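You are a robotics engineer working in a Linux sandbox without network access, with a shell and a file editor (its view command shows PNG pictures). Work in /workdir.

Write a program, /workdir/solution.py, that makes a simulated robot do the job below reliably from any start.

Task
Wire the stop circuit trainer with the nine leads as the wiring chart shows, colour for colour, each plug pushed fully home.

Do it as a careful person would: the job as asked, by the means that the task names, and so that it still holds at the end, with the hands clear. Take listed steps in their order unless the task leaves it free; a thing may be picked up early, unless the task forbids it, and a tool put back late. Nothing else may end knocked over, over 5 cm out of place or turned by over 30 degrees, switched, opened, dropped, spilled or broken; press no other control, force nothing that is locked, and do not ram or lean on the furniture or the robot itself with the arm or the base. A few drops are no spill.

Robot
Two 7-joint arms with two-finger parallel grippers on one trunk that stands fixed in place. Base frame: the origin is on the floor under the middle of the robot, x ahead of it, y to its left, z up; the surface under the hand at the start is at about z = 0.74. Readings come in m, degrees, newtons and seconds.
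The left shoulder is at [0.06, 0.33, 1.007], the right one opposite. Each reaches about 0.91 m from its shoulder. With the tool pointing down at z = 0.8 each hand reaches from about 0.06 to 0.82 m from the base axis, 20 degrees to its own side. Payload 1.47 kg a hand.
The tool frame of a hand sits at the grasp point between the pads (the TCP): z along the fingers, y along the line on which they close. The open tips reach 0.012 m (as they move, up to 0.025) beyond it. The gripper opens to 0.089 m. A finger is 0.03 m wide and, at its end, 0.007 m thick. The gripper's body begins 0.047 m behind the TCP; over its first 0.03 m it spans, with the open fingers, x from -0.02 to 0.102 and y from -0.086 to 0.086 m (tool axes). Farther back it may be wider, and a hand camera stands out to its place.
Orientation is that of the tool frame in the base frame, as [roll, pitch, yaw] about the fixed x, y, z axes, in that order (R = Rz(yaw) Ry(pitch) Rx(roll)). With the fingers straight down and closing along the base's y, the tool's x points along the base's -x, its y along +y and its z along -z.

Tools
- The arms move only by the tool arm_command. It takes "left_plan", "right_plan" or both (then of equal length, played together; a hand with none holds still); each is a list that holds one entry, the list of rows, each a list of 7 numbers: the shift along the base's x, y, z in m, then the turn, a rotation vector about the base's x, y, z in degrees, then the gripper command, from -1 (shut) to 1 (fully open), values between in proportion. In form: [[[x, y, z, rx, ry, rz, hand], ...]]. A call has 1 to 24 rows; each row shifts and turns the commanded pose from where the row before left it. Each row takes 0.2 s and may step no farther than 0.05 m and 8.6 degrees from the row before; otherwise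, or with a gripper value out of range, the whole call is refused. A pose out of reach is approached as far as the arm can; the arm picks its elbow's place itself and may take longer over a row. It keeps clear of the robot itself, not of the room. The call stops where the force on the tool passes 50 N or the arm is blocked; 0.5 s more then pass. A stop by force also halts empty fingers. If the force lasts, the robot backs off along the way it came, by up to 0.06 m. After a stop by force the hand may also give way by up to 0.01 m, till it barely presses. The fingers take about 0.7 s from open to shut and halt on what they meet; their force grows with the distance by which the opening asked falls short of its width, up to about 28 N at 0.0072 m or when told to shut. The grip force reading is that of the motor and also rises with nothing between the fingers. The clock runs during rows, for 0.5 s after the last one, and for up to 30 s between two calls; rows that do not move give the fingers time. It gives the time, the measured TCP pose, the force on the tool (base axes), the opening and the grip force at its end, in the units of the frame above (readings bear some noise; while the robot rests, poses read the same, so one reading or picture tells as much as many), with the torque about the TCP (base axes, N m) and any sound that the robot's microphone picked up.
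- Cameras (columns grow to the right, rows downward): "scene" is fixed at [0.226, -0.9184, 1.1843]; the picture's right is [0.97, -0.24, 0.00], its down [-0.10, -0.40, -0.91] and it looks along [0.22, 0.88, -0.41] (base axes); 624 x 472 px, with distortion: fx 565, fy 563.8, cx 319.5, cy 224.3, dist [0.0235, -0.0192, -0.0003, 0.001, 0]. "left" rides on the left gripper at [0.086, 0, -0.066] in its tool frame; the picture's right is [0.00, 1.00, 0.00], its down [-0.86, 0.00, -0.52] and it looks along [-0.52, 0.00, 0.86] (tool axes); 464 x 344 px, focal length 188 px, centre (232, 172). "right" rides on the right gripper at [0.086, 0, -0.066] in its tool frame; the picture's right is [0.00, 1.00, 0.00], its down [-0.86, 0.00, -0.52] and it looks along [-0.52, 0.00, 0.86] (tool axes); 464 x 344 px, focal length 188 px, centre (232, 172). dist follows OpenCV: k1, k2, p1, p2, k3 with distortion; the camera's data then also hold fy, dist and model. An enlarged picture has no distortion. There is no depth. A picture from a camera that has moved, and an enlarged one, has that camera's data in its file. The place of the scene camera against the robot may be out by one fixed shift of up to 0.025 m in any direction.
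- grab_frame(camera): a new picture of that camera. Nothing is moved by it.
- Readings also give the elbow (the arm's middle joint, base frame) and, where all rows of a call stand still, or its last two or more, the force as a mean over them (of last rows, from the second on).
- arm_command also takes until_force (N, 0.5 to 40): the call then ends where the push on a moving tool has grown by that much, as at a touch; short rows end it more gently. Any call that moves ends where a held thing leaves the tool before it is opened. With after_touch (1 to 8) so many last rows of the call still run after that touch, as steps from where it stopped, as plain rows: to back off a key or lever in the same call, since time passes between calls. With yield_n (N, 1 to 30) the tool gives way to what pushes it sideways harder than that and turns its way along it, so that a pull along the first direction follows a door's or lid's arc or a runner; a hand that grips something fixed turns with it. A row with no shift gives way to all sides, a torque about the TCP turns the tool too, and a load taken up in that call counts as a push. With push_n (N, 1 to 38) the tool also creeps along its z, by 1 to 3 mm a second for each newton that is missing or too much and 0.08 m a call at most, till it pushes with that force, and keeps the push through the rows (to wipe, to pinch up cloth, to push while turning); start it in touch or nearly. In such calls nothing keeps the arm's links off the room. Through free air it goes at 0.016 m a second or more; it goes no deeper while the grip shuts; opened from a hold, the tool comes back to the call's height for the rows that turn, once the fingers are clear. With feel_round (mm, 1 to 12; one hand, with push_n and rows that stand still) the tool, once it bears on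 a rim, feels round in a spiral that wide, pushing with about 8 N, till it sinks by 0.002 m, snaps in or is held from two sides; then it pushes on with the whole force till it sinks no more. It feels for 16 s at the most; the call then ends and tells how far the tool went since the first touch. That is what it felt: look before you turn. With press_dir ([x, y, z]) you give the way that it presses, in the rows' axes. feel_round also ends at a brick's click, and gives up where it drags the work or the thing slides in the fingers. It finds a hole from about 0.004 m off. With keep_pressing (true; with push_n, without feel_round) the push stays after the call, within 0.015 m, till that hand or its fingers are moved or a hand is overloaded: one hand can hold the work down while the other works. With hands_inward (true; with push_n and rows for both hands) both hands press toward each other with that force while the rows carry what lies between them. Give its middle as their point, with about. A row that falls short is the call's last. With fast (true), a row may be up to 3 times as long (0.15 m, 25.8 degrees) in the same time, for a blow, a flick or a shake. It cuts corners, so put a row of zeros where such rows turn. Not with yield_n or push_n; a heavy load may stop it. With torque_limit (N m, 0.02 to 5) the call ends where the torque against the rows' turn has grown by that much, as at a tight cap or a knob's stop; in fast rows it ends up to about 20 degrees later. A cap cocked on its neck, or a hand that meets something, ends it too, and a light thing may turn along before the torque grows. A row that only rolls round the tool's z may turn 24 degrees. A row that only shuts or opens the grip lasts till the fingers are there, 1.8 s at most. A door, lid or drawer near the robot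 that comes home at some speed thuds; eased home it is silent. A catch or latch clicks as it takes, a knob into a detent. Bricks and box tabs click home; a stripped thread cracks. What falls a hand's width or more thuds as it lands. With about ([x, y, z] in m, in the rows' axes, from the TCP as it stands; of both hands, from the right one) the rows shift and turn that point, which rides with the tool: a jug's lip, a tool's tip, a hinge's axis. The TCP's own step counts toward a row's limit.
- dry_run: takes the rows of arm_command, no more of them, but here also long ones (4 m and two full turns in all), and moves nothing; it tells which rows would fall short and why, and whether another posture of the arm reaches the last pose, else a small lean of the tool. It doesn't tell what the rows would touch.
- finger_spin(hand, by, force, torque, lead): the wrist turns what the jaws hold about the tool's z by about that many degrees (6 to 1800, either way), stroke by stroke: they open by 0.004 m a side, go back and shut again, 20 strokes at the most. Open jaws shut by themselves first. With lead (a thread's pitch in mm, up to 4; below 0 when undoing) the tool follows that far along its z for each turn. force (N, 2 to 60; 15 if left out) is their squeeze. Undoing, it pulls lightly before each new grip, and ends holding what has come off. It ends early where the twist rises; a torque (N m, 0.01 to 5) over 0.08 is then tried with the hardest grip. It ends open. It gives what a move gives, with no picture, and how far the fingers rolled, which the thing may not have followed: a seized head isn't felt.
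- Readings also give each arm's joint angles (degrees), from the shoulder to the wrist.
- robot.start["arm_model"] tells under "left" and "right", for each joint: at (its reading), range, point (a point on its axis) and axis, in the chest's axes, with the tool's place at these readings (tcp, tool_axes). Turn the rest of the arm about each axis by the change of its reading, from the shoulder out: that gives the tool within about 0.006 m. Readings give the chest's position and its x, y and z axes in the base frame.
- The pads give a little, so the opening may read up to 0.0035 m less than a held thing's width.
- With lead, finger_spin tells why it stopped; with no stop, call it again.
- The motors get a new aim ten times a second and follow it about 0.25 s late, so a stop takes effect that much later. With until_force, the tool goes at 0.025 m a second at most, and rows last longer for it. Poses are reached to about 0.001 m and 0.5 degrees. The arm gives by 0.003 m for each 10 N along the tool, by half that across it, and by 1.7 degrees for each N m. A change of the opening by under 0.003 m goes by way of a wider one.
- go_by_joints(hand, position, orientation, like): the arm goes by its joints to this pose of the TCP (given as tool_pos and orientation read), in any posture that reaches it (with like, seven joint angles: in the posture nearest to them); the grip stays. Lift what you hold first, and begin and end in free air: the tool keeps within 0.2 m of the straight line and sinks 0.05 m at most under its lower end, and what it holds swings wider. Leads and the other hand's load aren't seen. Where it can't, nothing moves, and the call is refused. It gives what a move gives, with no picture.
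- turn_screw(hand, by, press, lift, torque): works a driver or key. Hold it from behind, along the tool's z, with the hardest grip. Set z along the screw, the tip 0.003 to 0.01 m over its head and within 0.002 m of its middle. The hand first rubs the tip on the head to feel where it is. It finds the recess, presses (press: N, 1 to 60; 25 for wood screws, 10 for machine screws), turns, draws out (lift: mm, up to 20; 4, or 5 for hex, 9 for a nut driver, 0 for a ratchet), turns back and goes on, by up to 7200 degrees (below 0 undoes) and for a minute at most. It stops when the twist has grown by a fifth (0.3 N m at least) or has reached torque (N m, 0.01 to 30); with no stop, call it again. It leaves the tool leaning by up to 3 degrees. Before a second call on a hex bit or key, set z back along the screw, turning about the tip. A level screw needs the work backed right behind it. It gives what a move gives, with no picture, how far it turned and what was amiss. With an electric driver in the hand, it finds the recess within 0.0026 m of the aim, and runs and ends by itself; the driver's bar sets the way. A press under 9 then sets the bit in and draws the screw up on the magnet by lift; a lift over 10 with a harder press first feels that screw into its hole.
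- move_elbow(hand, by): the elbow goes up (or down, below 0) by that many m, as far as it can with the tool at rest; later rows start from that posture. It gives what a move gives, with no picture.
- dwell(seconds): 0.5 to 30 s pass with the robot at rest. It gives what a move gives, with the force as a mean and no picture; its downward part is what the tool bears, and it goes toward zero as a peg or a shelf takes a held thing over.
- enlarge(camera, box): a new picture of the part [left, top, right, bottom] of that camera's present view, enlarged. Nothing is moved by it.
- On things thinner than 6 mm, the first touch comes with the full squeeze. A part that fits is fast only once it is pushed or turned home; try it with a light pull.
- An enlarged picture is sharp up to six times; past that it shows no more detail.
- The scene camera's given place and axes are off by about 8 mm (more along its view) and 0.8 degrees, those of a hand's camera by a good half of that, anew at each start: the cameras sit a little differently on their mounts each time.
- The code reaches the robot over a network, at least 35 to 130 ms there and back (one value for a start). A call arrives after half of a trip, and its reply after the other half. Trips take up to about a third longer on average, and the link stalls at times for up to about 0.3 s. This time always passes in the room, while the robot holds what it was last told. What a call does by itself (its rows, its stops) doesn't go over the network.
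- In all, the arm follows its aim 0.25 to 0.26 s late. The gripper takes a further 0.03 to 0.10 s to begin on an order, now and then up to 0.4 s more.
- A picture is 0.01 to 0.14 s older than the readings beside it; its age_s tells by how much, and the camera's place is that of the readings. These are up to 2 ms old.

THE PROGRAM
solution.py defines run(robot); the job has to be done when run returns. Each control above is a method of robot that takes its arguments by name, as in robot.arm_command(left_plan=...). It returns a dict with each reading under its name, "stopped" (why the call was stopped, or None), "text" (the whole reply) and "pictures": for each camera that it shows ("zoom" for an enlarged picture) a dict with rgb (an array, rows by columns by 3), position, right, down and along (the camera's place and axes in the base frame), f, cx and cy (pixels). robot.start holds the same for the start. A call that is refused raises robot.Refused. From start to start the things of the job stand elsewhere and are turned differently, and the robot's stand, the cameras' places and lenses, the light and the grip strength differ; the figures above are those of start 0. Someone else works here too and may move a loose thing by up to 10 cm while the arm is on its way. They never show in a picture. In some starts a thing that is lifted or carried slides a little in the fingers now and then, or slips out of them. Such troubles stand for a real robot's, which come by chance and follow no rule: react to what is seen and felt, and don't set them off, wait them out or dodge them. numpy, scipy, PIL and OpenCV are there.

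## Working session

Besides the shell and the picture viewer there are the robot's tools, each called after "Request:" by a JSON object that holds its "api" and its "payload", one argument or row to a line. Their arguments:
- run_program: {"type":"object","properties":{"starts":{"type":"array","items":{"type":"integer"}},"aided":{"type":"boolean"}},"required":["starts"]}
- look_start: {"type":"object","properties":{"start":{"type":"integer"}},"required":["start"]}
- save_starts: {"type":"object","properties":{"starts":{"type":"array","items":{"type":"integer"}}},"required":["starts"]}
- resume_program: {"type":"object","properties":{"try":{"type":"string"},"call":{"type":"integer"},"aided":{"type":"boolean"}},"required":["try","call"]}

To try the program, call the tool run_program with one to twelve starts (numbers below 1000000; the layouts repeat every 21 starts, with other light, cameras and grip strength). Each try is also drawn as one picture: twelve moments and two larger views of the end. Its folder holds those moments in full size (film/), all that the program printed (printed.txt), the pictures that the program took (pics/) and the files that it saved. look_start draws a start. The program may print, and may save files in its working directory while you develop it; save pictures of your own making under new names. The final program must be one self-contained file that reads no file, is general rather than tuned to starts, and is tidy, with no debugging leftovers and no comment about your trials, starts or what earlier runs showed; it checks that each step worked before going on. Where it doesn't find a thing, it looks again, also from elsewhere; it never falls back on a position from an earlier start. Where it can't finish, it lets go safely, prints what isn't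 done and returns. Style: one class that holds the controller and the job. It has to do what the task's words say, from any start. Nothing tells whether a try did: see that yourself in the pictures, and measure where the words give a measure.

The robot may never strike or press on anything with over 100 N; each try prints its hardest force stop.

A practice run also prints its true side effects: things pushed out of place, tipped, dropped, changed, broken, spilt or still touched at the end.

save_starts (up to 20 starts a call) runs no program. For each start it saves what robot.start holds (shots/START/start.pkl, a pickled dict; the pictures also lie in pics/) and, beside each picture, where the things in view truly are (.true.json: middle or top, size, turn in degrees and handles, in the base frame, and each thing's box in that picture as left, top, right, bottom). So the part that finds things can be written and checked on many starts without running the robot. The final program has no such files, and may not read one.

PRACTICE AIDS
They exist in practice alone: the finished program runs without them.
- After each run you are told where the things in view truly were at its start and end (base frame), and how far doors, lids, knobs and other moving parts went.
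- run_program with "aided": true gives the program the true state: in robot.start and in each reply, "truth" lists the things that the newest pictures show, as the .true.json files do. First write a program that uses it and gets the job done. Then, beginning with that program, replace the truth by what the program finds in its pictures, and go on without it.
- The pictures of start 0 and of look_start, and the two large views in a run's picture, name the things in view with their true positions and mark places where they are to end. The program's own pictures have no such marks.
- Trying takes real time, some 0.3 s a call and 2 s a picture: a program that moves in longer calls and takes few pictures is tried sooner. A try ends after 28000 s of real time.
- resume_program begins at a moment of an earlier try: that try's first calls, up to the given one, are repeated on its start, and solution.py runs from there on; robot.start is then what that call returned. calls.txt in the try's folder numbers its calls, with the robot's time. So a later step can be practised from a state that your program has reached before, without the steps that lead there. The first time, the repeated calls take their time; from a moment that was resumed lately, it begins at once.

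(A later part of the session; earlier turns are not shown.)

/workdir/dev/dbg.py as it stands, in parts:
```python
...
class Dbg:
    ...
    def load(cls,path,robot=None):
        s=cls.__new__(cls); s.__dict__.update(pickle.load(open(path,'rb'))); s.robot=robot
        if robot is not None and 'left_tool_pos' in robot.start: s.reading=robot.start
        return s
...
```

View /workdir/pics/pairs.png

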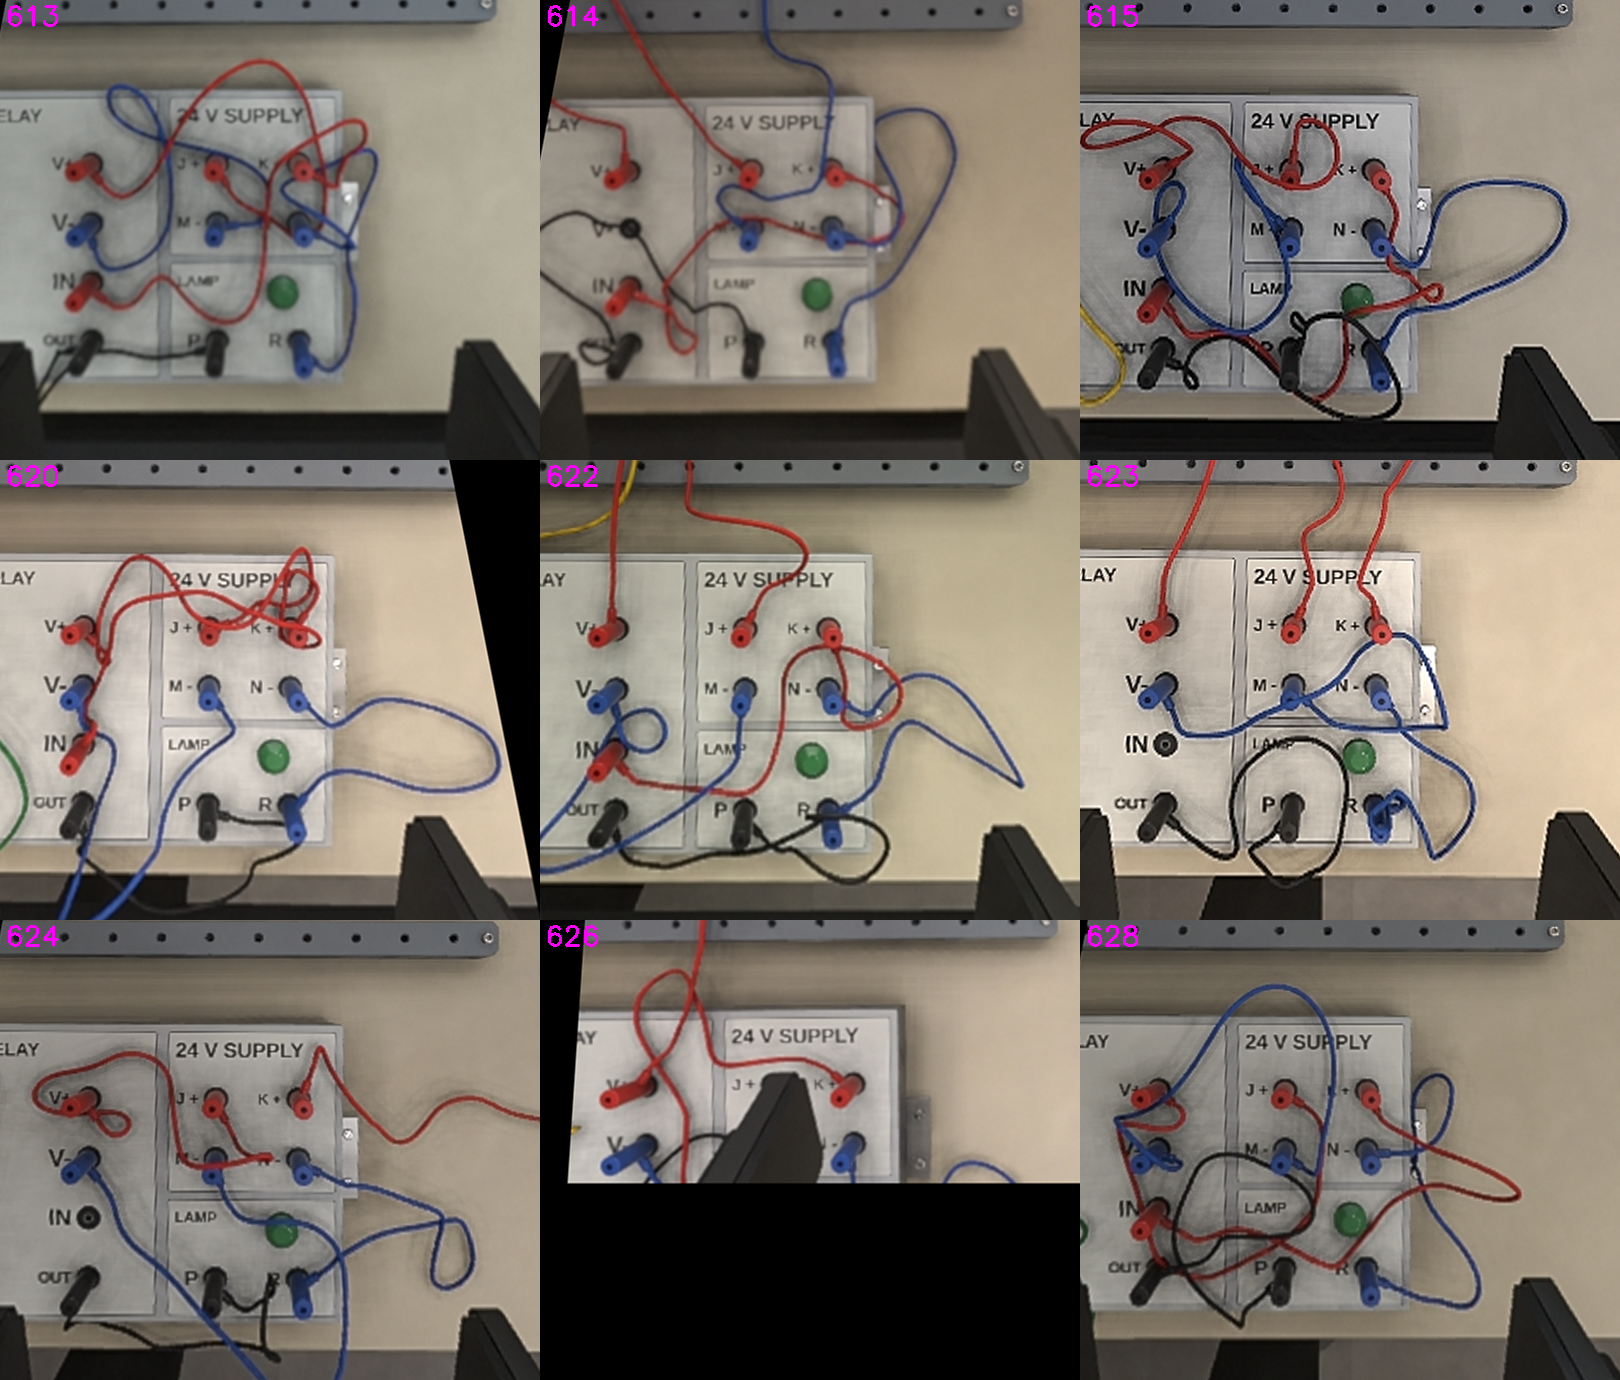

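```bash
cd /workdir; cat > dev/pairs2.py <<'E'
import cv2,glob,json,numpy as np
E={620:(.43,.055),626:(.43,-.045),628:(.53,.105)}
rows=[]
for n,(ex,ey) in E.items():
    fs=sorted(glob.glob('runs/042_start%d/pics/*_zoom.json'%n),key=lambda f:int(f.split('/')[-1].split('_')[0]))
    c=np.array([ex-.02,ey-.17,.785]); seq=[]
    for f in fs:
        j=json.load(open(f))
        if j['f']>300 or np.linalg.norm((np.array(j['position'])-c)[:2])>.13: continue
        A=np.array([j['right'],j['down'],j['along']]); M=np.array([[j['f'],0,j['cx']],[0,j['f'],j['cy']],[0,0,1]])@np.c_[A,-A@j['position']]
        im=cv2.imread(f[:-4]+'png'); st=''
        for dx,dy in ((0,-.17),(0,-.085),(0,-.225),(-.08,-.085)):
            u=M@[ex+dx,ey+dy,.795,1]; u=(u[:2]/u[2]).astype(int)
            if not(5<u[0]<458 and 5<u[1]<300): st=None;break
            p=im[u[1]-4:u[1]+5,u[0]-4:u[0]+5].astype(int); st+='01'[int((p[...,2]>2*p[...,1]).mean()>.5)]
        if st:
            p=.0008; H=M@np.array([[0,-p,c[0]+.18],[-p,0,c[1]+.21],[0,0,c[2]],[0,0,1]])
            w=cv2.warpPerspective(im,H,(540,460),flags=cv2.INTER_CUBIC|cv2.WARP_INVERSE_MAP); cv2.putText(w,'%d %s %s'%(n,f.split('/')[-1][:4],st),(5,25),0,0.8,(255,0,255),2); seq.append((st,w))
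    print(n,' '.join(s for s,_ in seq))
    pick=lambda s:([w for t,w in seq if t==s] or [seq[-1][1]])[-1]
    rows.append(np.hstack([pick('1100'),pick('1110'),pick('1111')]))
cv2.imwrite('pics/pairs2.png',np.vstack(rows))
E
python dev/pairs2.py
```

```text
620 0000 0000 0000 0000 0000 0000 0000 0000 0000 0000 0000 0000 0000 0000 0000 0000 0000 0000 0000 0000 0000 0000 0000 0000 0000 0000 0000 0000 0000 0000 0000 0000 0000 0000 1000 1000 1000 1000 1000 1000 1000 1000 1000 1000 1000 1000 1100 1100 1110 1110 1110 1110 1111 1111 1111 1111 1111 1111 1111 1111 1111 1111 1111 1111 1111 1111 1111 1111 1111 1111 1111 1111 1111 1111 1111 1111 1111 1111 1111 1111 1111 1111 1111 1111 1111 1111 1111 1111 1111 1111 1111 1111 1111 1111 1111
626 0000 0000 0000 0000 0000 0000 0000 0000 0000 0000 0000 0000 0000 0000 0000 0000 0000 0000 0000 0000 0000 0000 0000 0000 1000 1000 1100 0100 1100 0100 0100 0100 0100 0100 0101 0101 0101 0101
628 0000 0000 0000 0000 0000 0000 0000 0000 0000 0000 0000 0000 0000 0000 0000 0000 0000 0000 0000 0000 0000 0000 0000 0000 0000 0000 0000 0000 0000 0000 0000 0100 0100 0100 0100 0000 0000 0000 0000 0000 0000 0100 0000 0000 0000 1111 0001 1111 0101 1111 0101 1111 0001 1111 0101 1111 1111 0101 1111 0001 1111 0101 1111 0101
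```

View /workdir/pics/pairs2.png

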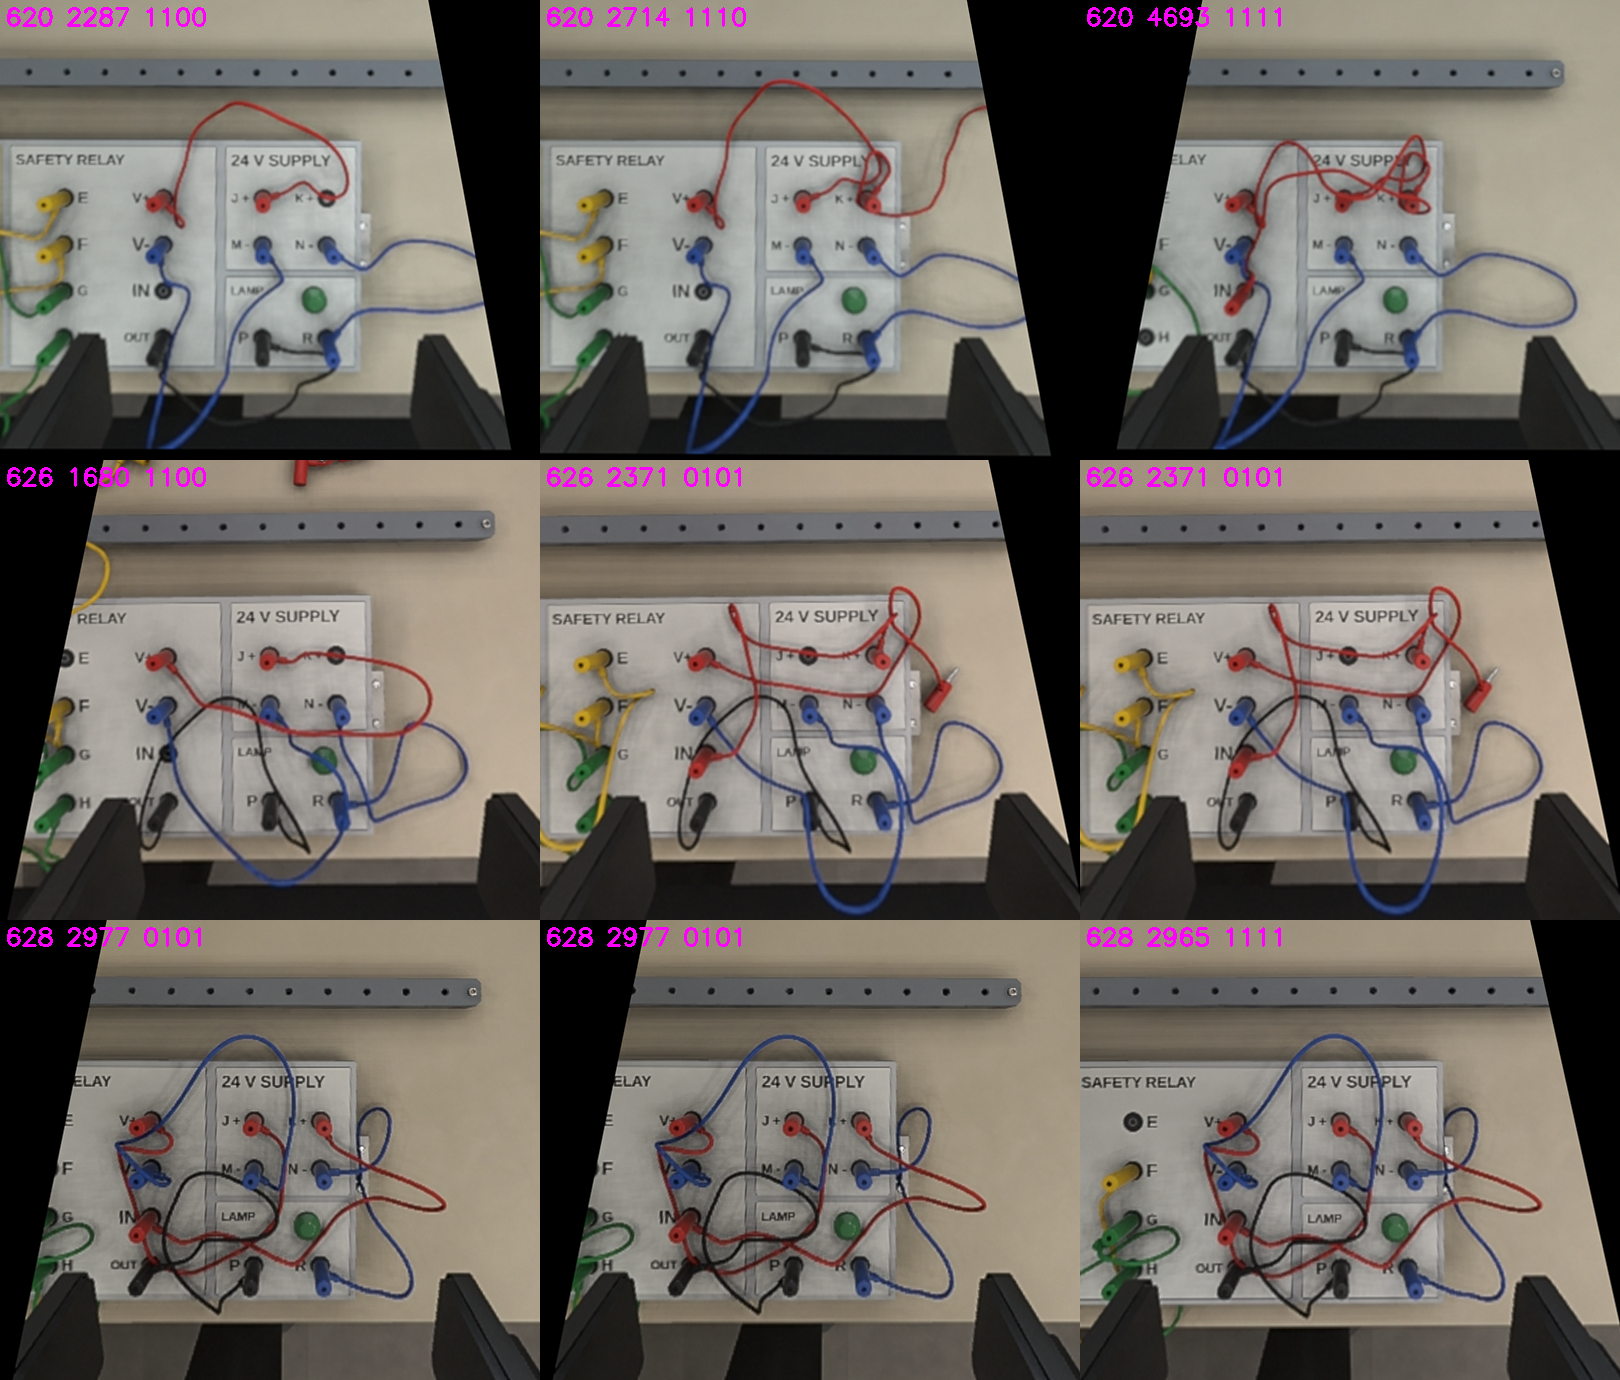

